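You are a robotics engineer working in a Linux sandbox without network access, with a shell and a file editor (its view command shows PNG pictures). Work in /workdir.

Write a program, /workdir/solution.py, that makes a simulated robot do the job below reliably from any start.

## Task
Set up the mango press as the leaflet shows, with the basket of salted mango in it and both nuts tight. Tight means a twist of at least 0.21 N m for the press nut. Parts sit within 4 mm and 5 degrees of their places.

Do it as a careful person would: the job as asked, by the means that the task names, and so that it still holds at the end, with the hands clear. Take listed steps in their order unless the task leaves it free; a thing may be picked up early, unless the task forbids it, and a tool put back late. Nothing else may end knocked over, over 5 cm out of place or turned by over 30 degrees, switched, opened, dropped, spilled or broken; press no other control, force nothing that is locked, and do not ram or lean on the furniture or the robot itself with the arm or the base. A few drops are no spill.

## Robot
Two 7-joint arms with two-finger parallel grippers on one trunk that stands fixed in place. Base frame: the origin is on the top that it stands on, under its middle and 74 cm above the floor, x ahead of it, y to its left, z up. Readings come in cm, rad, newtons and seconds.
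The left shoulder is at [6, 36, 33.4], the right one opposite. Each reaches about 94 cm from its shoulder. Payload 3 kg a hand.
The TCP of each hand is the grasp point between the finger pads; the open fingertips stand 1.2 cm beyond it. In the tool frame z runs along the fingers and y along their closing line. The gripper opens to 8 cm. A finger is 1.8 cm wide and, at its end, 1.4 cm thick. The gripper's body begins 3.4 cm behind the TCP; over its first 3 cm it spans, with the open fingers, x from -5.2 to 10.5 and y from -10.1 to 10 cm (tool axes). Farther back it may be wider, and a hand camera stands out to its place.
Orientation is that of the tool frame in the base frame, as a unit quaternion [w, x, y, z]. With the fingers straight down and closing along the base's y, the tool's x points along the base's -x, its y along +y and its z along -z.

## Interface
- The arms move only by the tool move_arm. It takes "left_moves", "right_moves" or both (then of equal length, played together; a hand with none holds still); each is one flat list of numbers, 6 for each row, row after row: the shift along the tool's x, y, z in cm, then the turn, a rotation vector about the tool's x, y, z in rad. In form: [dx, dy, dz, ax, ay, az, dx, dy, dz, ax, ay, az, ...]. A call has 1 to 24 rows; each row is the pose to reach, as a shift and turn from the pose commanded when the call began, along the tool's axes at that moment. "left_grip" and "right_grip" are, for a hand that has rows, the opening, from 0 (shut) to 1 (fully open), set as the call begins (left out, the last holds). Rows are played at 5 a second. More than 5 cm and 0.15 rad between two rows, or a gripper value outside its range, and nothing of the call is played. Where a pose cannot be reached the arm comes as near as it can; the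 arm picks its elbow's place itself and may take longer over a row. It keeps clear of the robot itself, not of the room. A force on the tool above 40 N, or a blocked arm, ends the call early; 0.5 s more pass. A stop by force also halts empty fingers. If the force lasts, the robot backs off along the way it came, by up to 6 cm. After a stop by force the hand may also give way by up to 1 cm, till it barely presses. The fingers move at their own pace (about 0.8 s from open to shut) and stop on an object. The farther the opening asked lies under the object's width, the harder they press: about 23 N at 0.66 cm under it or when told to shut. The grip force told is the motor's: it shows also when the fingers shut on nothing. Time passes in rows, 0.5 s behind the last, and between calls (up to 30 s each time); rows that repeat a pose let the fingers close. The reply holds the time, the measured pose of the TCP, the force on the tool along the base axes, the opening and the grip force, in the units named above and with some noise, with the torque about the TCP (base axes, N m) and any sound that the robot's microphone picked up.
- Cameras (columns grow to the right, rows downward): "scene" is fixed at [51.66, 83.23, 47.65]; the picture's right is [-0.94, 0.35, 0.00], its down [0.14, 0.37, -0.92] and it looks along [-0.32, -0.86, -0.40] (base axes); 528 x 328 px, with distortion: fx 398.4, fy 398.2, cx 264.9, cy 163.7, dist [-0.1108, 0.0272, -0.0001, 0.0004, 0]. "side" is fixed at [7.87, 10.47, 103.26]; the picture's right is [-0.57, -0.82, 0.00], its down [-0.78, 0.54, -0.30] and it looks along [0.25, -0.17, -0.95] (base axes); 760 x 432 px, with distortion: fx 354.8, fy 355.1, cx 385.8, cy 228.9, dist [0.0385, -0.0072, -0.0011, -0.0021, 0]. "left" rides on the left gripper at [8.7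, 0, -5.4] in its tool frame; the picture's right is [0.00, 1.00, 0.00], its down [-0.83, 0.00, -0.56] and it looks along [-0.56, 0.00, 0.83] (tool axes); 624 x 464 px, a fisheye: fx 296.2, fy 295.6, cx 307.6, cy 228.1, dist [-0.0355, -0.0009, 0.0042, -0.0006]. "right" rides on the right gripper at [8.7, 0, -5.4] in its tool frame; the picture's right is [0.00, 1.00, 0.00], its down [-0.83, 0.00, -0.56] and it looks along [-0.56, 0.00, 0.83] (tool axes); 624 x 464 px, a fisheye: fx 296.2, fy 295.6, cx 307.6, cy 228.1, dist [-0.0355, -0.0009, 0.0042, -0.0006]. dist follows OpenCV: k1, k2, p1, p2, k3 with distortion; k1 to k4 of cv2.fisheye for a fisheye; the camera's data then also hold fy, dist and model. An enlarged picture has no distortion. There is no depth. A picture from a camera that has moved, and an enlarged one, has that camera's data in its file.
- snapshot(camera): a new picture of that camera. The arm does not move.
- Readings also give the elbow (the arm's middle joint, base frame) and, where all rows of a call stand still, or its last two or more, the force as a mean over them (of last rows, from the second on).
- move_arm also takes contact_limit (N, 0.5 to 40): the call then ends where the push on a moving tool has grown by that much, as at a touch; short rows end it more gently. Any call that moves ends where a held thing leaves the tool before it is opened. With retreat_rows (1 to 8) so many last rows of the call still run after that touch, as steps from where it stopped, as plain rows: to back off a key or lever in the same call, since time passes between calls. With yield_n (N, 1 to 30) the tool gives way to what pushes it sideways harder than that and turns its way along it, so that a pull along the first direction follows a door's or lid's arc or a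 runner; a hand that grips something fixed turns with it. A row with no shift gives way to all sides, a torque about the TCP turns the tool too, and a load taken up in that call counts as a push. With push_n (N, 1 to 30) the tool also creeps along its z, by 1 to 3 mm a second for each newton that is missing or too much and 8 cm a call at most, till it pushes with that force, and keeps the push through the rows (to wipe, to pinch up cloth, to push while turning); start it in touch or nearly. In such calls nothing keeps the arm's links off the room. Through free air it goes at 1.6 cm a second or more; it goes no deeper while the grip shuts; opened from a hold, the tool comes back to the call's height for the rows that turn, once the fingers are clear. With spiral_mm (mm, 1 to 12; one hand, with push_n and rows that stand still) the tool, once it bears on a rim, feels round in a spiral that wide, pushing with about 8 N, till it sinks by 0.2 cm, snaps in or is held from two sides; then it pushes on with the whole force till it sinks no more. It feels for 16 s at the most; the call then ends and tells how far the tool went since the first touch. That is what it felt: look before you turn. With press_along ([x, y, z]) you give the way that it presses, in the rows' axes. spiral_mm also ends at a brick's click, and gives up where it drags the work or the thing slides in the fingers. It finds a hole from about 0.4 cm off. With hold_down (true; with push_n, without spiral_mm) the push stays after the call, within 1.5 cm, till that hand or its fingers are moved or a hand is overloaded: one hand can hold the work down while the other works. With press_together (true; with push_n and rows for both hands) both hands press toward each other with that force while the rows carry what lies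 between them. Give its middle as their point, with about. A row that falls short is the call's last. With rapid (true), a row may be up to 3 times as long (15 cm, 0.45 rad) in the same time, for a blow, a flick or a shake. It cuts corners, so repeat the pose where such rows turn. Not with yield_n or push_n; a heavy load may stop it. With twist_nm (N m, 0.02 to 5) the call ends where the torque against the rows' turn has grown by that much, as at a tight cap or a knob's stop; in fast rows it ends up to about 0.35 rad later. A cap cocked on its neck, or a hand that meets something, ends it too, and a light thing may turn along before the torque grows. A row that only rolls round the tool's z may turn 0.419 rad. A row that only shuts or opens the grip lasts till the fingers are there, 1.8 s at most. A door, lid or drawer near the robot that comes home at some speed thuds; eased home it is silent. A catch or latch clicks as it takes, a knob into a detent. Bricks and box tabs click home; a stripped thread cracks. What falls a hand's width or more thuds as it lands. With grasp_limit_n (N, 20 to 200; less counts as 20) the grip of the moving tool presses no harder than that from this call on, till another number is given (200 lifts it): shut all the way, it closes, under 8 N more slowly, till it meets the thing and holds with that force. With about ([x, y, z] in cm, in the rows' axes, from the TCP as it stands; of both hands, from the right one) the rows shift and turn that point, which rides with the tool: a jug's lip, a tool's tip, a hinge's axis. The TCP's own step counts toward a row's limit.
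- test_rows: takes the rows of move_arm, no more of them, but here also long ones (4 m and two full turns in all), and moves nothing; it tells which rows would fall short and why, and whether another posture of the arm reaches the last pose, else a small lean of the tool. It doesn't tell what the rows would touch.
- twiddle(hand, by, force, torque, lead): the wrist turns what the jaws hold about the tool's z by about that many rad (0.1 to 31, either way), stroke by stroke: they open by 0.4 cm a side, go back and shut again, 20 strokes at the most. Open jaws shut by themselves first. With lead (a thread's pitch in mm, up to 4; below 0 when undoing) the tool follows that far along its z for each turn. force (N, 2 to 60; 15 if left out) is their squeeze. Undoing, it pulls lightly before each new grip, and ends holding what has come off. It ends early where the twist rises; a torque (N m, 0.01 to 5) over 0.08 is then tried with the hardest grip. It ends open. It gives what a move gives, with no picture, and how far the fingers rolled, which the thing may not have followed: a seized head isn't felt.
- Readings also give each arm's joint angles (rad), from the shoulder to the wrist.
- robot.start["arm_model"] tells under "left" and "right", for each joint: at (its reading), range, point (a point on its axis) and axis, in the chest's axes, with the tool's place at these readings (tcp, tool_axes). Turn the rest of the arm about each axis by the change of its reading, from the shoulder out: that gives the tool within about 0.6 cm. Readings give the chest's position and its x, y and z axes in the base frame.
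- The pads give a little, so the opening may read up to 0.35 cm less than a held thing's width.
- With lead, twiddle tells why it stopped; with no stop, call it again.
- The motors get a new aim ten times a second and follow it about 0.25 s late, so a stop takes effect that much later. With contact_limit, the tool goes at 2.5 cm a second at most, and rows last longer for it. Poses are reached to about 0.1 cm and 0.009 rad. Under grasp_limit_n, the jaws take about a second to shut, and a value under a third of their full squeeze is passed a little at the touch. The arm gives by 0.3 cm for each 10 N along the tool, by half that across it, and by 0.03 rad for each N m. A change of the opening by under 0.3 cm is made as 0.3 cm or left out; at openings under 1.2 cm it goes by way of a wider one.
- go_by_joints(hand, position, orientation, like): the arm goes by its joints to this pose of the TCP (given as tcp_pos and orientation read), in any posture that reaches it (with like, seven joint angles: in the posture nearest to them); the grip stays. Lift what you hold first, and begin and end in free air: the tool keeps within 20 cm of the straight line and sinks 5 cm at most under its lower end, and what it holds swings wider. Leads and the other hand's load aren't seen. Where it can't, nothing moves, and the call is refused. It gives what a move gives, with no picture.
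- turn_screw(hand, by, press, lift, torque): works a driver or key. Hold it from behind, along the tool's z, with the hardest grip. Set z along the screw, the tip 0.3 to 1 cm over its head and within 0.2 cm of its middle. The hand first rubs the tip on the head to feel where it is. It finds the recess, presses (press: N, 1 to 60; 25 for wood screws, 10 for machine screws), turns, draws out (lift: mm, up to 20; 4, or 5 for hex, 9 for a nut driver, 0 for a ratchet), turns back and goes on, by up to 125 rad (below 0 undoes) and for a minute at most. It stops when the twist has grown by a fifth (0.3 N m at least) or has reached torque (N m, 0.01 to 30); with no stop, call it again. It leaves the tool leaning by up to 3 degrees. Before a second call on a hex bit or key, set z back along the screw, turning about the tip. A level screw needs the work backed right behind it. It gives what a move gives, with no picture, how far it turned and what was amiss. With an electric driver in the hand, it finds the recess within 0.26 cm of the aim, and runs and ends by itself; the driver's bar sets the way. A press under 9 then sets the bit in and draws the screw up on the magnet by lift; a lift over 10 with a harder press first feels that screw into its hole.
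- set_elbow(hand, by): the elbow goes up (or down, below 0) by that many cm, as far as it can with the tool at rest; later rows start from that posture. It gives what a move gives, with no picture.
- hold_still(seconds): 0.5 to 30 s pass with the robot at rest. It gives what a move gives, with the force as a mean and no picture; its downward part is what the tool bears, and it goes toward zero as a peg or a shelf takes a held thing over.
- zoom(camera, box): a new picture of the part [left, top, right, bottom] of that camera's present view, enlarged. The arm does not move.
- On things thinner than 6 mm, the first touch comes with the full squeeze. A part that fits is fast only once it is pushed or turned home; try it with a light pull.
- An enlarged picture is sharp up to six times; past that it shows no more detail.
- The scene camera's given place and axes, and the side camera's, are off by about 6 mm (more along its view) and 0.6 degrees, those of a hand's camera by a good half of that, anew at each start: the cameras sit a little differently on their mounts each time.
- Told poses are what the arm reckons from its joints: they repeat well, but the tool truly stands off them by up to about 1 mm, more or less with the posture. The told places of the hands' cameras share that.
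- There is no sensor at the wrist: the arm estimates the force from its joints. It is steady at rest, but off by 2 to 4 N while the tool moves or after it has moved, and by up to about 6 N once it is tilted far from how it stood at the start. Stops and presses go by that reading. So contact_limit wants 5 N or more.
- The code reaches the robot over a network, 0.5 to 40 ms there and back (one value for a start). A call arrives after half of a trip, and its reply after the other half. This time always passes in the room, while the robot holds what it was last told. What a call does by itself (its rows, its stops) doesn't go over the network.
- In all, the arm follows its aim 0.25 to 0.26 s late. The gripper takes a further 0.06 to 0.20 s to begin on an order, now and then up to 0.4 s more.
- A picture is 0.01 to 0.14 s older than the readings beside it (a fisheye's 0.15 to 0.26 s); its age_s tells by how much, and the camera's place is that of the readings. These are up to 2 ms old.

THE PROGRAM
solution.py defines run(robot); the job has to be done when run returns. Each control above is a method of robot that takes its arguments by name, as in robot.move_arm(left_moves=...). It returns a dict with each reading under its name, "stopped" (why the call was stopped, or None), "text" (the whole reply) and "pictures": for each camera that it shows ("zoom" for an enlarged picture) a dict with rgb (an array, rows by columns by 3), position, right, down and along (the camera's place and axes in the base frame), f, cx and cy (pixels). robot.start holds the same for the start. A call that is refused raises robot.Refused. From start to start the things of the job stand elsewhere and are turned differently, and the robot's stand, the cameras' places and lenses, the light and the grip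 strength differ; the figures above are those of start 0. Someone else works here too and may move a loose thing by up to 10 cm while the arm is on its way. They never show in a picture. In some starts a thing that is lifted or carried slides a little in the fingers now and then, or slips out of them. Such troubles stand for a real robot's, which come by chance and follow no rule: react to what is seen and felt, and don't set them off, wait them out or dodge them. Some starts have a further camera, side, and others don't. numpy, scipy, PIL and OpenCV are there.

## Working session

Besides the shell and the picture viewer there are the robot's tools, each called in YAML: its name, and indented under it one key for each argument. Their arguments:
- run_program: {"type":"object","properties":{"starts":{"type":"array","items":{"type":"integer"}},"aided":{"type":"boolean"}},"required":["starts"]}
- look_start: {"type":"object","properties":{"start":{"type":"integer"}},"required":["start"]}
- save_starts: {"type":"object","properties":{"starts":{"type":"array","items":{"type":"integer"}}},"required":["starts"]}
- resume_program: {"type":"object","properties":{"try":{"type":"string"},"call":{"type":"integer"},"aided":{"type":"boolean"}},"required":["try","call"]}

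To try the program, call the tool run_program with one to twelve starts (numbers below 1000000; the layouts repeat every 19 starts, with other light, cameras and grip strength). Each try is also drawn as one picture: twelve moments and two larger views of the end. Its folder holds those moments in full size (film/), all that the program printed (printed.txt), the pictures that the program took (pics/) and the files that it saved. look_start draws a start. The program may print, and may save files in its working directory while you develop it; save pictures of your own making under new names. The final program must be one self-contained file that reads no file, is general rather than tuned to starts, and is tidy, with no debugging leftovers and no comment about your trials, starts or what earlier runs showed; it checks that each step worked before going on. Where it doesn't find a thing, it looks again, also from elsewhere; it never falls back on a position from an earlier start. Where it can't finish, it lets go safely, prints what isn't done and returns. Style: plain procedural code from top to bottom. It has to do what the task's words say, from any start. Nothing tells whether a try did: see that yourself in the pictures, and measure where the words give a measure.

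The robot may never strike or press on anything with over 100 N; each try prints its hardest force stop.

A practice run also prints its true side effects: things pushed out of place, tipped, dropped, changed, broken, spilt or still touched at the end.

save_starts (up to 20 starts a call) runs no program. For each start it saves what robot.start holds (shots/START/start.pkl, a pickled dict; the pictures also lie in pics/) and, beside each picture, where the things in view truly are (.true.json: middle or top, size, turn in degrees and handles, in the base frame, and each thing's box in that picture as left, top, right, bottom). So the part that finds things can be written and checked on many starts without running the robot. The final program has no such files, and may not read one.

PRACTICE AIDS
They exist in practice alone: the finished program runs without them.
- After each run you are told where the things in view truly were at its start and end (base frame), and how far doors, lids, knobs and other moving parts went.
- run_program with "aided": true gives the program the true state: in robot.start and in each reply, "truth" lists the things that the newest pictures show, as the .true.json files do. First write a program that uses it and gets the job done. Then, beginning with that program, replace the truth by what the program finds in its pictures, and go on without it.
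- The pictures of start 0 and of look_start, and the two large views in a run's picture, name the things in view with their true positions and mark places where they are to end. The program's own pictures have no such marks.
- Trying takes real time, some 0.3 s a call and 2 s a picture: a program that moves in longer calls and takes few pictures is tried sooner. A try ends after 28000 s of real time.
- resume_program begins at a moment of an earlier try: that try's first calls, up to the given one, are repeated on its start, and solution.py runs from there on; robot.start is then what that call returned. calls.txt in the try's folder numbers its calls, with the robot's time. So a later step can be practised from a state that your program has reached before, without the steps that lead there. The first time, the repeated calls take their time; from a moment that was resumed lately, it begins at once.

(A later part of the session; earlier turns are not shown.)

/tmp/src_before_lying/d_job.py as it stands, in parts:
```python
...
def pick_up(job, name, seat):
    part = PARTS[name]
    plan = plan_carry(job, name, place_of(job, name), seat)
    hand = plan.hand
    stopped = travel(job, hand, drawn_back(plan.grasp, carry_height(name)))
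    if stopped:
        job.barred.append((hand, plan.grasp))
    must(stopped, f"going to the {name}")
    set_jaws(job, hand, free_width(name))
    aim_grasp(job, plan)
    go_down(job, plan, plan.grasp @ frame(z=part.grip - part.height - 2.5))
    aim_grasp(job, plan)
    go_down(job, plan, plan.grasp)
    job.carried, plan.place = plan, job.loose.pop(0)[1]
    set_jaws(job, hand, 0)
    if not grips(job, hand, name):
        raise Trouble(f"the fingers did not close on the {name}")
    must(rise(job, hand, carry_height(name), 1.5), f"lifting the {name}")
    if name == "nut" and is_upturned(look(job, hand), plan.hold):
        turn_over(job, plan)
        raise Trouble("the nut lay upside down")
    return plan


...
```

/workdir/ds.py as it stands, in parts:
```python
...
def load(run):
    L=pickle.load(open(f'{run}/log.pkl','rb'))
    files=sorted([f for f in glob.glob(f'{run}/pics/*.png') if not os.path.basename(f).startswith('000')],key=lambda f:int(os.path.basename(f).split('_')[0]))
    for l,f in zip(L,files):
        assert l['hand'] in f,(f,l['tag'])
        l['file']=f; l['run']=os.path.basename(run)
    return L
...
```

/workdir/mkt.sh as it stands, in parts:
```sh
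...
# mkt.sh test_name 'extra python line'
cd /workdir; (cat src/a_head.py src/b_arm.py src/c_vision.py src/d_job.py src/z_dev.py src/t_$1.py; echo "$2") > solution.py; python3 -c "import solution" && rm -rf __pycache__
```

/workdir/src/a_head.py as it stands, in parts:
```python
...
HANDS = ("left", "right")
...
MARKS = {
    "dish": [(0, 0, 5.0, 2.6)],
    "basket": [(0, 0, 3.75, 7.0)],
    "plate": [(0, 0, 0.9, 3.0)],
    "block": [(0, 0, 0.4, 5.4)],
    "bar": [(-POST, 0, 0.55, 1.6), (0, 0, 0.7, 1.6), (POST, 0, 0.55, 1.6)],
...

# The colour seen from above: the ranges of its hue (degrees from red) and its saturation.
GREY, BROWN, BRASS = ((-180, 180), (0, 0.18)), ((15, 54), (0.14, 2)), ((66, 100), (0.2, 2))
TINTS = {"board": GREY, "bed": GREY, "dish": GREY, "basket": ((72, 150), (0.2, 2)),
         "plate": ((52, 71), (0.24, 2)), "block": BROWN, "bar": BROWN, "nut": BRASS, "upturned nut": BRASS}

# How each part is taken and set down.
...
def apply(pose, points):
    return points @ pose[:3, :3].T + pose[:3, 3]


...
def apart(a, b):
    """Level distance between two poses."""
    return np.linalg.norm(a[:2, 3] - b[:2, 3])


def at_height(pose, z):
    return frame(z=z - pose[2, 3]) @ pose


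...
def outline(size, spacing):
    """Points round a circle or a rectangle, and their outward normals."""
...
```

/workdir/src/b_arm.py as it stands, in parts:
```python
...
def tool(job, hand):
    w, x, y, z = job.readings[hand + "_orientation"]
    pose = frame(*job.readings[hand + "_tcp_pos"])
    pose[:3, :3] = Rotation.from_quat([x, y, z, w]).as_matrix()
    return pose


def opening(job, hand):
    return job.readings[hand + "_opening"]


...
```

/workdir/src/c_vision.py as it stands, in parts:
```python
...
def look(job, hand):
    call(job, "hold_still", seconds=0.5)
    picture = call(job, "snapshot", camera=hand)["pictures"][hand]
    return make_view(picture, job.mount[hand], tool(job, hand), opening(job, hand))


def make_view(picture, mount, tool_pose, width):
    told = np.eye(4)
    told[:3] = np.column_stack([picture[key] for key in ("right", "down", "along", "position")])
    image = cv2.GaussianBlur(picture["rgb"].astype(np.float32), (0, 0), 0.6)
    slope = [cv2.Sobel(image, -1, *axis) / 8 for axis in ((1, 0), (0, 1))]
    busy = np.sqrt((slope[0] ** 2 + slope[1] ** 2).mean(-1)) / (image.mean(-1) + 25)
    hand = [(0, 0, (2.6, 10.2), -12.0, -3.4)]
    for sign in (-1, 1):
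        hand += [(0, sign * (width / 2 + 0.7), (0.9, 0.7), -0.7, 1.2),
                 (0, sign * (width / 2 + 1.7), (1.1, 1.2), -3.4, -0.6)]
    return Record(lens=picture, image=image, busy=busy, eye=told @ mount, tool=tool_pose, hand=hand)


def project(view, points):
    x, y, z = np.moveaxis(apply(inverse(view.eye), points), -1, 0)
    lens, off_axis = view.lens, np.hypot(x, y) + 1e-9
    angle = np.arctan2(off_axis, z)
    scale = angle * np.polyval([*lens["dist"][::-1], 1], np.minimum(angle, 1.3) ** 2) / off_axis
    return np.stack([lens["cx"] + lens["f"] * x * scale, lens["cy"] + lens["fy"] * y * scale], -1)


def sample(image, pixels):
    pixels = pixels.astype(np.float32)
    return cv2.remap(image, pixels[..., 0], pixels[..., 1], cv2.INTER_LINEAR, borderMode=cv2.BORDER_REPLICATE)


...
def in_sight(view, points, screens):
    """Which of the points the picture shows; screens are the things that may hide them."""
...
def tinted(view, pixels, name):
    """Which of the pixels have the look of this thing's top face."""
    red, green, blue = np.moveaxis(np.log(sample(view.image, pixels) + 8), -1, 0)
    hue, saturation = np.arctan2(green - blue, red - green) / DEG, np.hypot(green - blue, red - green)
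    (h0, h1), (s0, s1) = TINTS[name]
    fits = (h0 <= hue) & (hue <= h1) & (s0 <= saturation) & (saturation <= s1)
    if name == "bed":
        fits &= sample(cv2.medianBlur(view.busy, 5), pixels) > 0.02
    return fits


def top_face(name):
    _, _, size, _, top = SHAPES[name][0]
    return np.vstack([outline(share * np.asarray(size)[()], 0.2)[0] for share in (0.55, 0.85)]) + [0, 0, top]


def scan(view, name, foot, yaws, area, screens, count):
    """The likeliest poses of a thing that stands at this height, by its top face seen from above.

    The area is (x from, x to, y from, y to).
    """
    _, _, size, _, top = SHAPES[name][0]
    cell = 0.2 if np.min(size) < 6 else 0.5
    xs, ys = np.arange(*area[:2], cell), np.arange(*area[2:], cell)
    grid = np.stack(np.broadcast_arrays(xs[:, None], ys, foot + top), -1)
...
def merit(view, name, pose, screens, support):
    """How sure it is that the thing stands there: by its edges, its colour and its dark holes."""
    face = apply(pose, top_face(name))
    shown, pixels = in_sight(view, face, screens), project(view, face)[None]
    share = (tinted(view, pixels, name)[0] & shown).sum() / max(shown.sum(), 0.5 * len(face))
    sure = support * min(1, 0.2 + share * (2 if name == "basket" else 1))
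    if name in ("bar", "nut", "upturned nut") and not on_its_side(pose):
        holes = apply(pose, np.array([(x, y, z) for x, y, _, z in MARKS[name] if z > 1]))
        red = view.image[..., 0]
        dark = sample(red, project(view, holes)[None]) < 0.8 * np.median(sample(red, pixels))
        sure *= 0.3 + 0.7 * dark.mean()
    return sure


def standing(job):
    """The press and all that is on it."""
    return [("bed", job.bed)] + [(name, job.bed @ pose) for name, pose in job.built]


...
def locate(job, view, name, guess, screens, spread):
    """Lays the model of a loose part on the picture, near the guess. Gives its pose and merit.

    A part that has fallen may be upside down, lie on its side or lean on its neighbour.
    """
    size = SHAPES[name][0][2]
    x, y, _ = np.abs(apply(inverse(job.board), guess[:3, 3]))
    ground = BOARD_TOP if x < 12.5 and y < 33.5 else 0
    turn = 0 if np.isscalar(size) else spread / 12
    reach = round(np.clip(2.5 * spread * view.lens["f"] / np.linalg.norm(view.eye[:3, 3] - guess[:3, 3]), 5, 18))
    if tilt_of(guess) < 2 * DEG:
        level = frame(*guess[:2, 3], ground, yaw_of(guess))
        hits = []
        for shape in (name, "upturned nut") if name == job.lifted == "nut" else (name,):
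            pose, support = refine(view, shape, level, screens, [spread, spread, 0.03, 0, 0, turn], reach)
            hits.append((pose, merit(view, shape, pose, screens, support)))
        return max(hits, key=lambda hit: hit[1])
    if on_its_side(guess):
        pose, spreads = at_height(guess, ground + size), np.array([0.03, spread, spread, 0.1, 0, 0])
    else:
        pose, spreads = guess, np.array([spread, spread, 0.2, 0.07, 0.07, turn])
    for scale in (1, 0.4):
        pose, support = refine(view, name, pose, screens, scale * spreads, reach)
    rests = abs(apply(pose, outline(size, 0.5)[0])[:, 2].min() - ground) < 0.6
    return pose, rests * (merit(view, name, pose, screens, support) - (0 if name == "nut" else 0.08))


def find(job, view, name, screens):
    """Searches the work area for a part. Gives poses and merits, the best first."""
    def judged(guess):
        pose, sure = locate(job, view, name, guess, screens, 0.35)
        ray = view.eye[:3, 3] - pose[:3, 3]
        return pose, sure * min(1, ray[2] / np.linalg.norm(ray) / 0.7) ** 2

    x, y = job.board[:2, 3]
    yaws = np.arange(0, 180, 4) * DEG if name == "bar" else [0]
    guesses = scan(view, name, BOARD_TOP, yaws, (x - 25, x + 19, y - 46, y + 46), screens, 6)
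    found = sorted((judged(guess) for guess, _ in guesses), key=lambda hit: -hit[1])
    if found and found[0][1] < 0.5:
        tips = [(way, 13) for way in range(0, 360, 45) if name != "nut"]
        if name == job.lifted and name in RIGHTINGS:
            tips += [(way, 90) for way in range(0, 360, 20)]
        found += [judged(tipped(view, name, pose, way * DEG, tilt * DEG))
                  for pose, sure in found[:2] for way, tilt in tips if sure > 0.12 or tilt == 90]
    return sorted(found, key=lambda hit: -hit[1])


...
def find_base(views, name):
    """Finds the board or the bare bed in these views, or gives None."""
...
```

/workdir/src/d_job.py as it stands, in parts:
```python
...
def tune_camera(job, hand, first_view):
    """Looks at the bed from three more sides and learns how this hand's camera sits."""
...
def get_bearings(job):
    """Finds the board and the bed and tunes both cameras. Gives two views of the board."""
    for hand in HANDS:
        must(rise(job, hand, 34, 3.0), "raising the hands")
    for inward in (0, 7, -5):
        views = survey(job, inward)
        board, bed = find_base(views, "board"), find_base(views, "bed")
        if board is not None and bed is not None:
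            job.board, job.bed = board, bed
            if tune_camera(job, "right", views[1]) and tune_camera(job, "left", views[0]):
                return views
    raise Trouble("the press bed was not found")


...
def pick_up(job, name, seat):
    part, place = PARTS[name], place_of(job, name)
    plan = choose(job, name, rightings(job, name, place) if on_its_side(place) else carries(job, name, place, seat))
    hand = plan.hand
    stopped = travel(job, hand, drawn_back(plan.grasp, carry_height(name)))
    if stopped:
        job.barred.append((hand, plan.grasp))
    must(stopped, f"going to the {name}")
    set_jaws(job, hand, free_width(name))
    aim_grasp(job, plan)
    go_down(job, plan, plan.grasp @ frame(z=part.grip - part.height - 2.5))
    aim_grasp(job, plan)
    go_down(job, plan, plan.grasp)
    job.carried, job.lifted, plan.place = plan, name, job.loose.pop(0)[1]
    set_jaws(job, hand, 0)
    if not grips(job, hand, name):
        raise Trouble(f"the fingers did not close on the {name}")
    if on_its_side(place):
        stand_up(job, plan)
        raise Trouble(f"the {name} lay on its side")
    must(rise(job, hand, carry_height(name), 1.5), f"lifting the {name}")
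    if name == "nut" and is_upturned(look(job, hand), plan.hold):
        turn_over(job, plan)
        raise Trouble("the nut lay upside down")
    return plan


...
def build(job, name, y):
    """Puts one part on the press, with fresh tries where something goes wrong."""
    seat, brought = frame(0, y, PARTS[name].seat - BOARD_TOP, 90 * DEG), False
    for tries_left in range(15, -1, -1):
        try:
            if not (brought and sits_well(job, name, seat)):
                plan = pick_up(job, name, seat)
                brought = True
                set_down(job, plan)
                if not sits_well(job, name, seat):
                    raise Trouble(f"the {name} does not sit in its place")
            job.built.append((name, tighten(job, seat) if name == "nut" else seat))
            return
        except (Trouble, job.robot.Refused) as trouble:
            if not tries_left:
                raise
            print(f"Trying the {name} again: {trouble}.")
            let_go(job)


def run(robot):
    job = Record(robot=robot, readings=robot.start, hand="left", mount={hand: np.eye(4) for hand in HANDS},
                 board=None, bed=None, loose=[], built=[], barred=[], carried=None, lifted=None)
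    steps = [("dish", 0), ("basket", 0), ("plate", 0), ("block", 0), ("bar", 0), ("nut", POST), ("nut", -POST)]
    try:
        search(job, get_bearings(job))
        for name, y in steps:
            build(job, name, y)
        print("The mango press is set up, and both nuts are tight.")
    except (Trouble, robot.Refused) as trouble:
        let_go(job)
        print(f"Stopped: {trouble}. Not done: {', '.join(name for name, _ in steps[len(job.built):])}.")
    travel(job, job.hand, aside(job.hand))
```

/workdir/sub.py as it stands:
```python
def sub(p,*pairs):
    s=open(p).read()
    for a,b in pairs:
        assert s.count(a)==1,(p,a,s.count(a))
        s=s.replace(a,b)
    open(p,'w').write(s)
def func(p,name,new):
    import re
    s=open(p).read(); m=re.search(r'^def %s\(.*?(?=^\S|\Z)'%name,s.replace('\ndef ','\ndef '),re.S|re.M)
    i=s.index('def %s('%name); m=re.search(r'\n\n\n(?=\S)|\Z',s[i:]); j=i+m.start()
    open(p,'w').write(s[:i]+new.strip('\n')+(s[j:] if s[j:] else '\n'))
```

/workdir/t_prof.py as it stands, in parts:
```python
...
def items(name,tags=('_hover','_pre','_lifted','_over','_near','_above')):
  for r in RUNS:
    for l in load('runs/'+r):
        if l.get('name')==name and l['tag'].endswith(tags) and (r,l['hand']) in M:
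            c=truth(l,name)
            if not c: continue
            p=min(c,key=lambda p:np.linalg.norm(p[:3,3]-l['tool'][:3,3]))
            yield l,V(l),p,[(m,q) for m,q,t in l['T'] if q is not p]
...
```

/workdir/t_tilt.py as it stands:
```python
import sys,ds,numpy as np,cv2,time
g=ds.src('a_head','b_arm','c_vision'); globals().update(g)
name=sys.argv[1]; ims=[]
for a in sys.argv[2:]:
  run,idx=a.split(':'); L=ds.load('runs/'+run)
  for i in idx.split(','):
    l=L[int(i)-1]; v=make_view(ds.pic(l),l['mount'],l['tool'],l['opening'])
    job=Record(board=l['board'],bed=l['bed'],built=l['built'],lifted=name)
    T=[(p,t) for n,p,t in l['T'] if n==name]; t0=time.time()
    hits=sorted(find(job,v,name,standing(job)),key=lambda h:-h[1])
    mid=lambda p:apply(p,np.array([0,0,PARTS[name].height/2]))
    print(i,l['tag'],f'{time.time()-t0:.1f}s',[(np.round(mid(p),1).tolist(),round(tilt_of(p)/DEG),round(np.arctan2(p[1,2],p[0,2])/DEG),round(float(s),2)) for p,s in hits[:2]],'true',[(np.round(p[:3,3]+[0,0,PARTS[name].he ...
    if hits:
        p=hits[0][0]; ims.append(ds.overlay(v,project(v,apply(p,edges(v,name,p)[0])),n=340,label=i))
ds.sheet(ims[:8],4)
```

```bash
cd /workdir && cat > t_col4.py <<'E'
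import pickle,numpy as np,ds,cv2,glob
R=pickle.load(open('col.pkl','rb'))
W={}
for r,h,i,tag,n,c,up in R:
    if n=='board' and tag=='survey': W.setdefault((r,h),(np.median(c,0),i))
D=[];D2=[]
for (r,h),(w,i) in W.items():
    l=ds.load('runs/'+r)[i-1]; im=np.log(cv2.GaussianBlur(ds.pic(l)['rgb'].astype(np.float32),(0,0),2)+8)
    c=np.stack([im[...,0]-im[...,1],im[...,1]-im[...,2]],-1); b=im.mean(-1)
    D.append(np.median(c[b>np.percentile(b,75)],0)-w[:2]); D2.append(np.median(c[b>np.percentile(b,25)],0)-w[:2])
    if '80' in r: print(r,h,D[-1],D2[-1])
for d in (D,D2): print(np.percentile(d,[0,5,50,95,100],axis=0).round(3).T)
# within-camera spread of the board's colour
d=np.array([np.median(c,0)[:2]-W[r,h][0][:2] for r,h,i,tag,n,c,up in R if n=='board' and (r,h) in W and len(c)>100])
print('within',np.percentile(d,[0,1,5,50,95,99,100],axis=0).round(3).T)
for n in ('bed','dish','basket','plate','block','bar','nut'):
    for norm in (0,1):
        a=np.array([np.median(c,0)[:2]-norm*(W[r,h][0][:2]-[0.02,0.05]) for r,h,i,tag,m,c,up in R if m==n and (r,h) in W])
        print(n,norm,len(a),'hue',np.percentile(np.degrees(np.arctan2(a[:,1],a[:,0])),[0,1,5,50,95,99,100]).round(),'sat',np.percentile(np.hypot(*a.T),[0,1,5,50,95,99,100]).round(2))
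E
python3 t_col4.py; python3 t_tilt.py nut 047_start76:52,55,58; grep -n "p5[0-9]" runs/047_start76/log.txt | cut -c1-200 | head -30
```

```text
047_start80 left [0.00626969 0.00444436] [0.01578999 0.01730609]
047_start80 right [0.01239896 0.01189327] [0.02901149 0.03269386]
[[-0.008 -0.003  0.006  0.015  0.018]
 [-0.011 -0.001  0.009  0.025  0.042]]
[[0.003 0.008 0.018 0.03  0.049]
 [0.005 0.012 0.028 0.048 0.058]]
within [[-0.023 -0.016 -0.008  0.003  0.023  0.04   0.074]
 [-0.026 -0.01  -0.005  0.006  0.032  0.062  0.107]]
bed 0 1167 hue [-180. -161.  -13.   59.  126.  164.  180.] sat [0.01 0.01 0.02 0.08 0.14 0.17 0.27]
bed 1 1167 hue [-178.   47.   51.   58.   67.   74.  176.] sat [0.01 0.02 0.04 0.06 0.1  0.15 0.19]
dish 0 558 hue [-178. -170. -133.   65.  150.  177.  179.] sat [0.   0.   0.02 0.06 0.12 0.14 0.27]
dish 1 558 hue [-177. -165. -120.   65.   90.  103.  175.] sat [0.   0.01 0.02 0.05 0.08 0.09 0.13]
basket 0 565 hue [ 57.  63.  69.  83. 105. 122. 145.] sat [0.04 0.07 0.11 0.2  0.3  0.36 0.41]
basket 1 565 hue [73. 76. 78. 83. 88. 92. 93.] sat [0.08 0.1  0.11 0.19 0.27 0.32 0.39]
plate 0 646 hue [50. 52. 56. 62. 67. 71. 72.] sat [0.2  0.3  0.35 0.47 0.57 0.62 0.63]
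plate 1 646 hue [52. 54. 58. 61. 63. 65. 66.] sat [0.22 0.3  0.37 0.46 0.56 0.64 0.67]
block 0 688 hue [13. 31. 34. 44. 49. 50. 54.] sat [0.11 0.2  0.3  0.48 0.6  0.66 0.71]
block 1 688 hue [25. 32. 35. 43. 47. 48. 50.] sat [0.16 0.2  0.3  0.48 0.58 0.63 0.77]
bar 0 682 hue [22. 29. 34. 43. 48. 50. 54.] sat [0.18 0.2  0.24 0.45 0.54 0.56 0.57]
bar 1 682 hue [28. 32. 34. 43. 46. 47. 48.] sat [0.2  0.23 0.26 0.45 0.5  0.53 0.58]
nut 0 1479 hue [ 59.  66.  70.  75.  83.  90. 152.] sat [0.01 0.1  0.48 0.92 1.07 1.12 1.2 ]
nut 1 1479 hue [-152.   67.   70.   75.   82.   88.  119.] sat [0.02 0.13 0.47 0.92 1.05 1.09 1.17]
52 aim_grasp 1.8s [([42.1, -27.2, 2.3], 90, -158, 0.47), ([42.2, -27.4, 2.3], 90, -178, 0.43)] true [([33.1, 11.3, 16.1], 0), ([41.6, -27.4, 1.5], 0)]
55 aim_grasp 1.9s [([42.1, -27.2, 2.3], 90, -159, 0.48), ([42.2, -27.4, 2.3], 90, -177, 0.46)] true [([33.1, 11.3, 16.1], 0), ([41.6, -27.4, 1.5], 0)]
58 aim_grasp 1.8s [([42.2, -27.3, 2.3], 90, -177, 0.46), ([42.1, -27.2, 2.3], 90, -161, 0.45)] true [([33.1, 11.3, 16.1], 0), ([41.6, -27.4, 1.5], 0)]
93:[623 p50]   after seated nut err [0.03, -0.15, 1.9] tilt 0 yaw 26 bed [([33.0, 3.5], -1)]
94:[625 p51]   press [33.18, 3.31, 0.82] -0.6 0.55 err [0.18, -0.19, 0.02] tilt 0 yaw -1
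95:[625 p51]   seated nut [0.1, -0.0, 0.02] 1.0 0.67 err [0.16, -0.09, 0.05] tilt 0 yaw 26
96:[630 p51] PLAN nut right [41.76, -27.32, 2.15] 15 -> 89 lean 0 cost 4.7 room 1.7
97:[634 p52]   locate nut [41.77, -27.36, 0.8] 0.2 err [0.17, 0.04, 0.0] tilt 0 yaw -121
98:[634 p52] LET GO the nut has been moved
99:[638 p52]   no: left hand would fall short: row 5 (row 5: joint 2 at its end (1 is at the shoulder); short by 16.4 cm and 0.0 
100:[638 p52]   no: right hand would fall short: row 7 (row 7: the arm would meet the robot's body; short by 0.3 cm and 0.0 rad; n
101:[638 p52] LET GO neither hand can get at the nut
102:[648 p54] stock True [('nut', [41.71, -27.31, 0.8])]
103:[656 p54] PLAN nut right [41.71, -27.31, 2.15] 15 -> 89 lean 0 cost 4.2 room 1.7
104:[657 p54] go_by_joints ('right', [0.19, -43.1, 64.7], [-1.3, -37.79, 65.18], [0.24, -0.49, -0.01, 2.54, -0.0, 1.1, -1.34]) 
105:[662 p55]   locate nut [41.76, -27.34, 0.8] 0.21 err [0.16, 0.06, 0.0] tilt 0 yaw -121
106:[662 p55] LET GO the nut has been moved
107:[666 p55]   no: left hand would fall short: row 2, 3, 4, 5 (row 2: the arm is stretched; short by 3.1 cm and 0.279 rad; no cle
108:[666 p55]   no: right hand would fall short: row 7 (row 7: joint 2 at its end (1 is at the shoulder); short by 0.3 cm and 0.0 
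109:[666 p55] LET GO neither hand can get at the nut
110:[676 p57] stock True [('nut', [41.76, -27.32, 0.8])]
111:[683 p57] PLAN nut right [41.76, -27.32, 2.15] 15 -> 89 lean 0 cost 4.2 room 1.7
112:[688 p58]   locate nut [41.78, -27.3, 0.8] 0.22 err [0.18, 0.1, -0.0] tilt 0 yaw -121
113:[688 p58] LET GO the nut has been moved
114:[692 p58]   no: left hand would fall short: row 3, 4, 5, 6 (row 3: the arm is stretched; short by 10.5 cm and 0.995 rad; no cl
115:[692 p58]   no: right hand would fall short: row 4, 5, 6 (row 4: joint 5, 7 at its end (1 is at the shoulder); short by 2.7 cm
116:[692 p58] LET GO neither hand can get at the nut
```

View /workdir/m.png

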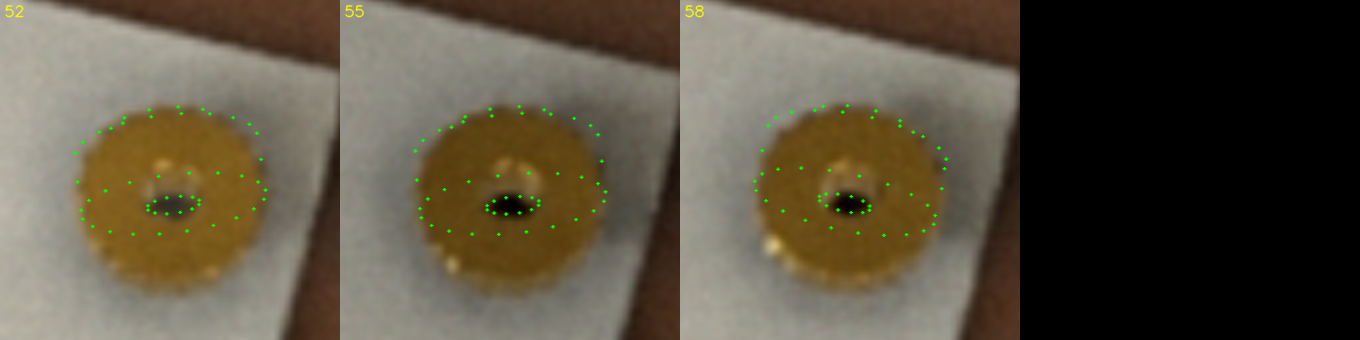

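```bash
cd /workdir && cat > t_col5.py <<'E'
import pickle,numpy as np
R=pickle.load(open('col.pkl','rb'))
W={}
for r,h,i,tag,n,c,up in R:
    if n=='board' and tag=='survey': W.setdefault((r,h),np.median(c,0)[:2])
OLD={'board':((-180,180),(0,.18)),'basket':((72,150),(.2,2)),'plate':((52,71),(.24,2)),'block':((15,54),(.14,2)),'nut':((66,100),(.2,2))}
OLD['bed']=OLD['dish']=OLD['board']; OLD['bar']=OLD['block']
NEW={'board':((-180,180),(0,.14)),'basket':((72,150),(.14,2)),'plate':((52,69),(.2,2)),'block':((10,52),(.12,2)),'nut':((67,100),(.2,2))}
NEW['bed']=NEW['dish']=NEW['board']; NEW['bar']=NEW['block']
def share(c,t):
    (h0,h1),(s0,s1)=t; h=np.degrees(np.arctan2(c[:,1],c[:,0])); s=np.hypot(c[:,0],c[:,1])
    return ((h>=h0)&(h<=h1)&(s>=s0)&(s<=s1)).mean()
N=('bed','dish','basket','plate','block','bar','nut')
for n in N:
    S=[(c[:,:2],W[r,h]) for r,h,i,tag,m,c,up in R if m==n and (r,h) in W]
    a=np.concatenate([c-w for c,w in S])
    print(n,'hue',np.percentile(np.degrees(np.arctan2(a[:,1],a[:,0])),[1,5,25,50,75,95,99]).round(),'sat',np.percentile(np.hypot(*a.T),[1,5,25,50,75,95,99]).round(2))
    print('    old',np.percentile([share(c,OLD[n]) for c,w in S],[0,1,5,25,50]).round(2),'new',np.percentile([share(c-w,NEW[n]) for c,w in S],[0,1,5,25,50]).round(2))
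    print('    cross99 old',{m:round(np.percentile([share(c,OLD[m]) for c,w in S],99),2).item() for m in ('basket','plate','block','nut','bed') if OLD[m]!=OLD[n]},'new',{m:round(np.percentile([share(c-w,NEW[m]) for c,w in S],99),2).item() for m in ('basket','plate','block','nut','bed') if OLD[m]!=OLD[n]})
E
python3 t_col5.py
```

```text
bed hue [-150. -116.  -69.    9.   47.   75.  132.] sat [0.   0.01 0.01 0.02 0.04 0.08 0.11]
    old [0.   0.62 0.88 1.   1.  ] new [0.5  0.89 0.99 1.   1.  ]
    cross99 old {'basket': 0.0, 'plate': 0.02, 'block': 0.63, 'nut': 0.02} new {'basket': 0.0, 'plate': 0.0, 'block': 0.13, 'nut': 0.0}
dish hue [-172. -148. -117.  -68.   54.  130.  171.] sat [0.   0.01 0.02 0.03 0.04 0.08 0.1 ]
    old [0.   0.89 1.   1.   1.  ] new [0.88 0.99 1.   1.   1.  ]
    cross99 old {'basket': 0.0, 'plate': 0.0, 'block': 0.45, 'nut': 0.0} new {'basket': 0.0, 'plate': 0.0, 'block': 0.04, 'nut': 0.0}
basket hue [ 61.  75.  85.  89.  96. 123. 152.] sat [0.02 0.03 0.06 0.14 0.35 0.51 0.71]
    old [0.06 0.15 0.28 0.4  0.48] new [0.15 0.19 0.34 0.44 0.5 ]
    cross99 old {'plate': 0.24, 'block': 0.06, 'nut': 0.88, 'bed': 0.79} new {'plate': 0.01, 'block': 0.0, 'nut': 0.57, 'bed': 0.81}
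plate hue [53. 56. 59. 60. 62. 64. 65.] sat [0.24 0.3  0.37 0.41 0.46 0.53 0.62]
    old [0.13 0.54 0.88 1.   1.  ] new [0.24 0.72 0.93 1.   1.  ]
    cross99 old {'basket': 0.24, 'block': 0.59, 'nut': 1.0, 'bed': 0.0} new {'basket': 0.02, 'block': 0.23, 'nut': 0.09, 'bed': 0.0}
block hue [15. 26. 36. 40. 43. 47. 49.] sat [0.14 0.23 0.36 0.43 0.48 0.55 0.63]
    old [0.14 0.6  0.97 1.   1.  ] new [0.56 0.71 0.99 1.   1.  ]
    cross99 old {'basket': 0.0, 'plate': 0.25, 'nut': 0.0, 'bed': 0.36} new {'basket': 0.0, 'plate': 0.01, 'nut': 0.0, 'bed': 0.34}
bar hue [ 9. 22. 33. 38. 42. 46. 48.] sat [0.1  0.17 0.3  0.39 0.45 0.51 0.55]
    old [0.18 0.7  0.84 1.   1.  ] new [0.58 0.76 0.83 1.   1.  ]
    cross99 old {'basket': 0.0, 'plate': 0.22, 'nut': 0.0, 'bed': 0.4} new {'basket': 0.0, 'plate': 0.01, 'nut': 0.0, 'bed': 0.28}
nut hue [63. 69. 74. 75. 76. 83. 92.] sat [0.07 0.35 0.69 0.85 0.95 1.02 1.07]
    old [0.   0.18 0.73 1.   1.  ] new [0.   0.14 0.72 1.   1.  ]
    cross99 old {'basket': 1.0, 'plate': 0.94, 'block': 0.0, 'bed': 0.78} new {'basket': 1.0, 'plate': 0.52, 'block': 0.0, 'bed': 0.74}
```

```bash
cd /workdir && cp -r src src_old && python3 - <<'E'
from sub import *
sub('src/a_head.py',('''# The colour seen from above: the ranges of its hue (degrees from red) and its saturation.
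GREY, BROWN, BRASS = ((-180, 180), (0, 0.18)), ((15, 54), (0.14, 2)), ((66, 100), (0.2, 2))
TINTS = {"board": GREY, "bed": GREY, "dish": GREY, "basket": ((72, 150), (0.2, 2)),
         "plate": ((52, 71), (0.24, 2)), "block": BROWN, "bar": BROWN, "nut": BRASS, "upturned nut": BRASS}
''','''# The colour seen from above, with the board as white: the ranges of its hue (degrees from red)
# and of its saturation.
GREY, BROWN, BRASS = ((-180, 180), (0, 0.14)), ((10, 52), (0.12, 2)), ((66, 100), (0.2, 2))
TINTS = {"board": ((-180, 180), (0, 0.45)), "bed": GREY, "dish": GREY, "basket": ((72, 150), (0.14, 2)),
         "plate": ((52, 69), (0.2, 2)), "block": BROWN, "bar": BROWN, "nut": BRASS, "upturned nut": BRASS}
'''))
sub('src/c_vision.py',
('return make_view(picture, job.mount[hand], tool(job, hand), opening(job, hand))','return make_view(picture, job.mount[hand], job.white[hand], tool(job, hand), opening(job, hand))'),
('def make_view(picture, mount, tool_pose, width):','def make_view(picture, mount, white, tool_pose, width):'),
('eye=told @ mount, tool=tool_pose','white=white, eye=told @ mount, tool=tool_pose'),
('np.log(sample(view.image, pixels) + 8), -1, 0)','np.log((sample(view.image, pixels) + 8) / view.white), -1, 0)'),
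('''        holes = apply(pose, np.array([(x, y, z) for x, y, _, z in MARKS[name] if z > 1]))
        red = view.image[..., 0]
        dark = sample(red, project(view, holes)[None]) < 0.8 * np.median(sample(red, pixels))
''','''        holes = apply(pose, np.array([outline(0.45 * size, 1)[0] + [x, y, z] for x, y, size, z in MARKS[name] if z > 1]))
        red = view.image[..., 0]
        dark = sample(red, project(view, holes)).min(-1) < 0.75 * np.median(sample(red, pixels))
'''),
('def scan(view,','''def board_colour(view, board):
    face = apply(board, top_face("board"))
    return np.median(sample(view.image, project(view, face[in_sight(view, face, [])])[None])[0], 0) + 8


def scan(view,'''),
('name == job.lifted == "nut"','name == job.upset == "nut"'),
('name == job.lifted and','name == job.upset and'),
)
sub('src/d_job.py',
('''        board, bed = find_base(views, "board"), find_base(views, "bed")
        if board is not None and bed is not None:
            job.board, job.bed = board, bed
            if tune_camera(job, "right", views[1]) and tune_camera(job, "left", views[0]):
                return views
''','''        job.board = find_base(views, "board")
        if job.board is None:
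            continue
        for hand, view in zip(HANDS, views):
            job.white[hand] = view.white = board_colour(view, job.board)
        job.bed = find_base(views, "bed")
        if job.bed is not None and tune_camera(job, "right", views[1]) and tune_camera(job, "left", views[0]):
            return views
'''),
('job.carried, job.lifted, plan.place = plan, name, job.loose.pop(0)[1]','job.carried, plan.place = plan, job.loose.pop(0)[1]'),
('''            print(f"Trying the {name} again: {trouble}.")
''','''            print(f"Trying the {name} again: {trouble}.")
            if brought or job.carried:
                job.upset = name
'''),
('''    job = Record(robot=robot, readings=robot.start, hand="left", mount={hand: np.eye(4) for hand in HANDS},
                 board=None, bed=None, loose=[], built=[], barred=[], carried=None, lifted=None)''',
'''    job = Record(robot=robot, readings=robot.start, hand="left",
                 mount={hand: np.eye(4) for hand in HANDS}, white={hand: np.ones(3) for hand in HANDS},
                 board=None, bed=None, loose=[], built=[], barred=[], carried=None, upset=None)'''),
)
E
cat > t_reg.py <<'E'
import sys,ds,numpy as np,cv2,time,glob,pickle,os
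from multiprocessing import Pool
cv2.setNumThreads(1)
OLD=sys.argv[1]=='old'
g={}; exec(''.join(open(f'/workdir/{"src_old" if OLD else "src"}/{n}.py').read() for n in ('a_head','b_arm','c_vision','d_job')),g); globals().update({k:v for k,v in g.items() if k!='__name__'})
def mk(l,mount,white): return make_view(ds.pic(l),mount,l['tool'],l['opening']) if OLD else make_view(ds.pic(l),mount,white,l['tool'],l['opening'])
def one(run):
    out=[]
    try: L=ds.load(run)
    except Exception as e: return out
    S=L[:2]
    if 'mount' not in S[0] or not any(n=='bed' for l in S for n,p,t in l['T']): return out
    bed=[p for l in S for n,p,t in l['T'] if n=='bed'][0]
    Vs=[mk(l,np.eye(4),np.ones(3)) for l in S]; board=find_base(Vs,'board'); white={}
    if board is None: return [(run,'noboard')]
    for l,v in zip(S,Vs):
        white[l['hand']]=v.white=None if OLD else board_colour(v,board)
    b=find_base(Vs,'bed')
    out.append((run,'base',apart(board,bed),None if b is None else apart(b,bed)))
    mount={l['hand']:l['mount'] for l in L}
    Vs=[mk(l,mount[l['hand']],white[l['hand']]) for l in S]
    job=Record(bed=bed,board=at_height(bed,0),built=[],lifted=None,upset=None)
    T=[(n,p) for l in S for n,p,t in l['T']]
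    for name in ("basket", "plate", "bar", "dish", "block", "nut"):
        H=[h for v in Vs for h in find(job,v,name,standing(job))]; P=[]
        for n,p in T:
            if n==name and all(apart(p,q)>.5 for q in P): P.append(p)
        out.append((run,'survey',name,0,min([max([s for q,s in H if apart(p,q)<1]+[0]) for p in P]+[9]),max([s for q,s in H if all(apart(p,q)>1 for p in P)]+[0])))
    for i,l in enumerate(L):
        if l['tag']!='aim_grasp' or not l['loose']: continue
        order=['dish','basket','plate','block','bar','nut','nut']; name=order[len(l['built'])]
        if name not in sys.argv[2].split(','): continue
        P=[p for n,p,t in l['T'] if n==name and p[2,3]<1.2]
        if not P or any(t>3 for n,p,t in l['T'] if n==name): continue
        p=min(P,key=lambda p:apart(p,l['tool']))
        if apart(p,l['tool'])>(12 if name!='nut' else 8): continue
        v=mk(l,l['mount'],white[l['hand']]); job=Record(bed=l['bed'],board=l['board'],built=l['built'],lifted=None,upset=None)
        scr=standing(job)+[(n,q) for n,q in l['loose'] if apart(p,q)>1]
        H=find(job,v,name,scr)+[locate(job,v,name,p,scr,.25)]
        out.append((run,'aim',name,i+1,H[-1][1],max([s for q,s in H if all(apart(p,q)>1 for p in P)]+[0])))
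    return out
if __name__=='__main__':
    runs=sorted(r for r in glob.glob('runs/0*') if int(r[5:8])>=20 and os.path.exists(r+'/log.pkl'))
    runs=list({r[9:]:r for r in runs if int(r[5:8]) not in range(33,47)}.values())
    with Pool(2) as P: R=[x for o in P.map(one,runs,1) for x in o]
    print(len(runs),[r for r in R if r[1]=='noboard' or r[1]=='base' and (r[3] is None or max(r[2:])>1)])
    for kind in ('survey','aim'):
        for name in ("dish","basket","plate","block","bar","nut"):
            A=[r for r in R if r[1]==kind and r[2]==name]
            if not A: continue
            print(kind,name,len(A),'true',np.percentile([r[4] for r in A],[0,2,10,50]).round(2),'false',np.percentile([r[5] for r in A],[50,90,98,100]).round(2),[(r[0][5:],r[3],round(float(r[4]),2),round(float(r[5]),2)) for r in A if r[4]<.4 or r[5]>.35][:6])
E
(time OMP_NUM_THREADS=1 python3 t_reg.py old nut,bar,basket) 2>&1 | grep -v '^$'; (time OMP_NUM_THREADS=1 python3 t_reg.py new nut,bar,basket) 2>&1 | grep -v '^$'
```

```text
40 [('runs/026_start40', 'base', np.float64(0.24192646785678953), np.float64(1.2452803283453813)), ('runs/047_start80', 'base', np.float64(0.07979839117105311), None)]
survey dish 40 true [0.43 0.44 0.45 0.52] false [0.36 0.41 0.43 0.44] [('020_start4', 0, 0.49, 0.39), ('021_start24', 0, 0.48, 0.38), ('021_start28', 0, 0.57, 0.38), ('021_start31', 0, 0.54, 0.36), ('021_start32', 0, 0.58, 0.43), ('026_start33', 0, 0.46, 0.36)]
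survey basket 40 true [0.38 0.39 0.46 0.56] false [0.27 0.35 0.36 0.37] [('027_start42', 0, 0.47, 0.36), ('047_start78', 0, 0.38, 0.33), ('047_start80', 0, 0.39, 0.33), ('047_start81', 0, 0.48, 0.37)]
survey plate 40 true [0.41 0.57 0.67 0.73] false [0.3  0.35 0.41 0.41] [('026_start38', 0, 0.41, 0.35), ('032_start59', 0, 0.74, 0.37), ('028_start66', 0, 0.74, 0.41), ('032_start69', 0, 0.67, 0.41)]
survey block 40 true [0.47 0.47 0.49 0.57] false [0.31 0.34 0.37 0.39] [('020_start20', 0, 0.67, 0.37), ('027_start51', 0, 0.61, 0.39)]
survey bar 40 true [0.58 0.59 0.63 0.76] false [0.34 0.42 0.44 0.44] [('021_start24', 0, 0.69, 0.38), ('021_start28', 0, 0.76, 0.43), ('026_start34', 0, 0.68, 0.42), ('026_start36', 0, 0.78, 0.44), ('027_start46', 0, 0.79, 0.44), ('032_start59', 0, 0.81, 0.35)]
survey nut 40 true [0.   0.   0.44 0.7 ] false [0.33 0.37 0.38 0.41] [('021_start31', 0, 0.42, 0.37), ('021_start32', 0, 0.0, 0.34), ('026_start38', 0, 0.77, 0.37), ('032_start41', 0, 0.62, 0.36), ('027_start46', 0, 0.71, 0.37), ('027_start51', 0, 0.0, 0.34)]
aim basket 84 true [0.35 0.48 0.52 0.57] false [0.13 0.19 0.25 0.28] [('047_start77', 16, 0.35, 0.14)]
aim bar 97 true [0.   0.46 0.66 0.76] false [0.44 0.52 0.56 0.57] [('020_start20', 45, 0.79, 0.44), ('020_start20', 46, 0.78, 0.51), ('020_start20', 47, 0.76, 0.43), ('020_start20', 48, 0.76, 0.5), ('020_start4', 36, 0.74, 0.46), ('020_start4', 37, 0.78, 0.53)]
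aim nut 177 true [0.2  0.21 0.56 0.65] false [0.02 0.06 0.11 0.13] [('047_start76', 52, 0.21, 0.02), ('047_start76', 55, 0.21, 0.02), ('047_start76', 58, 0.23, 0.02), ('047_start76', 61, 0.2, 0.02), ('047_start76', 64, 0.2, 0.06), ('047_start76', 67, 0.21, 0.02)]
real	7m44.886s
user	14m18.132s
sys	0m18.793s
Still running in the background as job /tmp/bash_jobs.1000/b63645e941bd (pid 10208).
```

```bash
tail -n 14 /tmp/bash_jobs.1000/b63645e941bd/stdout; cat /tmp/bash_jobs.1000/b63645e941bd/stderr
```

```text
sys	0m18.793s
40 [('runs/026_start40', 'base', np.float64(0.24192646785678953), np.float64(1.2452803283453813))]
survey dish 40 true [0.43 0.44 0.45 0.52] false [0.35 0.4  0.43 0.44] [('020_start4', 0, 0.49, 0.39), ('021_start28', 0, 0.57, 0.37), ('021_start31', 0, 0.54, 0.36), ('021_start32', 0, 0.58, 0.43), ('026_start33', 0, 0.46, 0.36), ('026_start34', 0, 0.6, 0.42)]
survey basket 40 true [0.4  0.44 0.47 0.56] false [0.26 0.35 0.37 0.37] [('027_start42', 0, 0.47, 0.36), ('027_start53', 0, 0.49, 0.35), ('032_start62', 0, 0.46, 0.37), ('047_start81', 0, 0.48, 0.37)]
survey plate 40 true [0.61 0.63 0.67 0.73] false [0.26 0.34 0.41 0.41] [('026_start38', 0, 0.7, 0.35), ('028_start66', 0, 0.74, 0.41), ('032_start69', 0, 0.67, 0.41)]
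survey block 40 true [0.47 0.47 0.49 0.57] false [0.3  0.34 0.38 0.39] [('020_start20', 0, 0.67, 0.37), ('027_start51', 0, 0.61, 0.39)]
survey bar 40 true [0.27 0.38 0.54 0.68] false [0.32 0.4  0.43 0.44] [('021_start24', 0, 0.71, 0.38), ('021_start28', 0, 0.76, 0.43), ('026_start34', 0, 0.65, 0.42), ('026_start36', 0, 0.78, 0.44), ('032_start59', 0, 0.81, 0.35), ('028_start74', 0, 0.69, 0.4)]
survey nut 40 true [0.   0.   0.32 0.65] false [0.29 0.34 0.38 0.41] [('020_start4', 0, 0.14, 0.09), ('021_start31', 0, 0.42, 0.37), ('021_start32', 0, 0.0, 0.25), ('026_start38', 0, 0.77, 0.37), ('027_start51', 0, 0.0, 0.18), ('032_start73', 0, 0.81, 0.41)]
aim basket 84 true [0.45 0.48 0.51 0.57] false [0.12 0.18 0.25 0.28] []
aim bar 97 true [0.   0.46 0.69 0.76] false [0.44 0.52 0.56 0.57] [('020_start20', 45, 0.79, 0.43), ('020_start20', 46, 0.78, 0.51), ('020_start20', 47, 0.76, 0.43), ('020_start20', 48, 0.76, 0.5), ('020_start4', 36, 0.74, 0.46), ('020_start4', 37, 0.78, 0.53)]
aim nut 177 true [0.41 0.52 0.57 0.67] false [0.02 0.07 0.11 0.15] []
real	8m7.658s
user	15m2.116s
sys	0m18.621s
```

```bash
cd /workdir && python3 - <<'E'
from sub import *
sub('src/c_vision.py',
('''        holes = apply(pose, np.array([outline(0.45 * size, 1)[0] + [x, y, z] for x, y, size, z in MARKS[name] if z > 1]))
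        red = view.image[..., 0]
        dark = sample(red, project(view, holes)).min(-1) < 0.75 * np.median(sample(red, pixels))
''','''        spots, red = np.vstack([outline(0.2, 1)[0], np.zeros(3)]), view.image[..., 0]
        holes = apply(pose, np.array([spots + [x, y, z] for x, y, _, z in MARKS[name] if z > 1]))
        dark = sample(red, project(view, holes)).min(-1) < 0.8 * np.median(sample(red, pixels))
'''))
E
grep -n "lifted\|make_view" src/z_dev.py t_tilt.py; ./mk.sh dev; sed -i 's/for name in ("basket", "plate", "bar", "dish", "block", "nut"):$/for name in sys.argv[2].split(","):/' t_reg.py; (time OMP_NUM_THREADS=1 python3 t_reg.py new nut,bar) 2>&1 | grep -v '^$'
```

```text
t_tilt.py:7:    l=L[int(i)-1]; v=make_view(ds.pic(l),l['mount'],l['tool'],l['opening'])
t_tilt.py:8:    job=Record(board=l['board'],bed=l['bed'],built=l['built'],lifted=name)
1340 solution.py
40 [('runs/026_start40', 'base', np.float64(0.24192646785678953), np.float64(1.2452803283453813))]
survey bar 40 true [0.27 0.38 0.54 0.68] false [0.34 0.43 0.44 0.46] [('021_start24', 0, 0.71, 0.38), ('021_start28', 0, 0.76, 0.43), ('026_start33', 0, 0.69, 0.44), ('026_start34', 0, 0.65, 0.42), ('021_start35', 0, 0.73, 0.41), ('026_start36', 0, 0.78, 0.44)]
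survey nut 40 true [0.   0.   0.33 0.65] false [0.29 0.35 0.38 0.41] [('020_start4', 0, 0.14, 0.1), ('021_start31', 0, 0.42, 0.37), ('021_start32', 0, 0.0, 0.25), ('026_start38', 0, 0.77, 0.37), ('027_start51', 0, 0.0, 0.18), ('032_start73', 0, 0.81, 0.41)]
aim bar 97 true [0.   0.46 0.69 0.76] false [0.44 0.53 0.57 0.68] [('020_start20', 45, 0.79, 0.43), ('020_start20', 46, 0.78, 0.51), ('020_start20', 47, 0.76, 0.43), ('020_start20', 48, 0.76, 0.5), ('020_start4', 36, 0.74, 0.46), ('020_start4', 37, 0.78, 0.53)]
aim nut 177 true [0.41 0.52 0.57 0.67] false [0.02 0.08 0.13 0.16] []
real	4m55.827s
user	9m29.714s
sys	0m11.791s
```

```bash
cd /workdir && cat > t_col6.py <<'E'
import pickle,numpy as np
R=pickle.load(open('col.pkl','rb'))
W={}
for r,h,i,tag,n,c,up in R:
    if n=='board' and tag=='survey': W.setdefault((r,h),np.median(c,0)[:2])
def share(c,t):
    (h0,h1),(s0,s1)=t; h=np.degrees(np.arctan2(c[:,1],c[:,0])); s=np.hypot(c[:,0],c[:,1])
    return ((h>=h0)&(h<=h1)&(s>=s0)&(s<=s1)).mean()
for n,t in (('bar',((10,52),(.12,2))),('nut',((66,100),(.2,2)))):
  k=0
  for r,h,i,tag,m,c,up in R:
    if m==n and tag=='survey' and i<3 and up>.6:
        a=c[:,:2]-W[r,h]; s=share(a,t)
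        if s<.75: print(n,r,h,round(up,2),round(s,2),np.percentile(np.degrees(np.arctan2(a[:,1],a[:,0])),[10,50,90]).round(),np.percentile(np.hypot(*a.T),[10,50,90]).round(2))
E
python3 t_col6.py | head -30
cat > t_sv.py <<'E'
import sys,ds,numpy as np,cv2
for old in (1,0):
  g={}; exec(''.join(open(f'/workdir/{"src_old" if old else "src"}/{n}.py').read() for n in ('a_head','b_arm','c_vision','d_job')),g); globals().update({k:v for k,v in g.items() if k!='__name__'})
  for run in sys.argv[2:]:
    L=ds.load('runs/'+run); mount={l['hand']:l['mount'] for l in L}; name=sys.argv[1]
    bed=[p for l in L[:2] for n,p,t in l['T'] if n=='bed'][0]
    for l in L[:2]:
        v=make_view(ds.pic(l),mount[l['hand']],*([] if old else [np.ones(3)]),l['tool'],l['opening'])
        if not old: v.white=board_colour(v,at_height(bed,0))
        job=Record(bed=bed,board=at_height(bed,0),built=[],lifted=None,upset=None)
        print(old,run,l['hand'],None if old else np.round(v.white),[(np.round(p[:2,3],1).tolist(),round(float(s),2)) for p,s in find(job,v,name,standing(job))[:3]],[p[:2,3].tolist() for n,p,t in l['T'] if n==name])
E
python3 t_sv.py nut 020_start4;python3 t_sv.py bar 047_start75 047_start77
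```

```text
bar 027_start42 right 0.83 0.68 [ 0. 22. 29.] [0.07 0.19 0.24]
bar 028_start58 right 0.83 0.73 [ 9. 28. 34.] [0.08 0.22 0.26]
nut 021_start24 right 0.7 0.64 [76. 80. 84.] [0.15 0.24 0.39]
nut 021_start31 right 0.77 0.0 [ 71.  84. 100.] [0.01 0.07 0.17]
nut 021_start32 right 0.94 0.0 [-57.  16.  75.] [0.01 0.02 0.04]
nut 021_start34 right 0.65 0.48 [ 87.  99. 106.] [0.13 0.22 0.32]
nut 026_start34 right 0.65 0.47 [ 88.  98. 107.] [0.11 0.21 0.32]
nut 026_start41 right 0.71 0.55 [76. 85. 91.] [0.07 0.22 0.35]
nut 027_start51 right 0.94 0.0 [80. 83. 84.] [0.06 0.08 0.1 ]
nut 027_start51 right 0.67 0.09 [67. 80. 85.] [0.04 0.1  0.2 ]
nut 028_start41 right 0.71 0.56 [78. 86. 90.] [0.07 0.23 0.34]
nut 032_start41 right 0.71 0.58 [79. 85. 90.] [0.08 0.23 0.36]
nut 047_start75 right 0.79 0.34 [26. 75. 78.] [0.05 0.17 0.38]
1 020_start4 left None [([41.7, -23.2], 0.17), ([29.5, -23.5], 0.07), ([38.1, -22.8], 0.04)] [[29.5, -23.6], [39.0, -26.3]]
1 020_start4 right None [([39.1, -26.3], 0.75), ([29.6, -23.6], 0.71), ([38.1, -15.2], 0.34)] [[29.5, -23.6], [39.0, -26.3]]
0 020_start4 left [195. 184. 170.] [([41.7, -23.2], 0.1), ([29.5, -23.5], 0.07), ([39.4, -23.9], 0.04)] [[29.5, -23.6], [39.0, -26.3]]
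0 020_start4 right [198. 182. 173.] [([39.1, -26.3], 0.75), ([29.6, -23.6], 0.14), ([24.5, 22.5], 0.08)] [[29.5, -23.6], [39.0, -26.3]]
1 047_start75 left None [([41.3, 37.0], 0.21), ([41.4, 37.1], 0.2), ([41.4, 36.9], 0.2)] [[17.3, -17.4]]
1 047_start75 right None [([17.2, -17.2], 0.72), ([19.6, -24.4], 0.32), ([17.6, -18.6], 0.17)] [[17.3, -17.4]]
1 047_start77 left None [([23.8, -18.8], 0.41), ([23.8, -18.5], 0.39), ([24.1, -18.5], 0.36)] [[23.8, -18.9]]
1 047_start77 right None [([23.7, -18.8], 0.77), ([23.7, -26.5], 0.42), ([23.7, -20.2], 0.18)] [[23.8, -18.9]]
0 047_start75 left [176. 175. 165.] [([41.3, 37.0], 0.21), ([41.4, 37.1], 0.2), ([41.4, 36.9], 0.2)] [[17.3, -17.4]]
0 047_start75 right [211. 221. 213.] [([17.2, -17.2], 0.8), ([19.6, -24.4], 0.32), ([14.1, -9.6], 0.31)] [[17.3, -17.4]]
0 047_start77 left [208. 199. 186.] [([23.8, -18.8], 0.41), ([23.8, -18.5], 0.39), ([24.1, -18.5], 0.36)] [[23.8, -18.9]]
0 047_start77 right [192. 185. 179.] [([23.7, -18.8], 0.67), ([23.7, -26.5], 0.39), ([23.7, -20.2], 0.16)] [[23.8, -18.9]]
```

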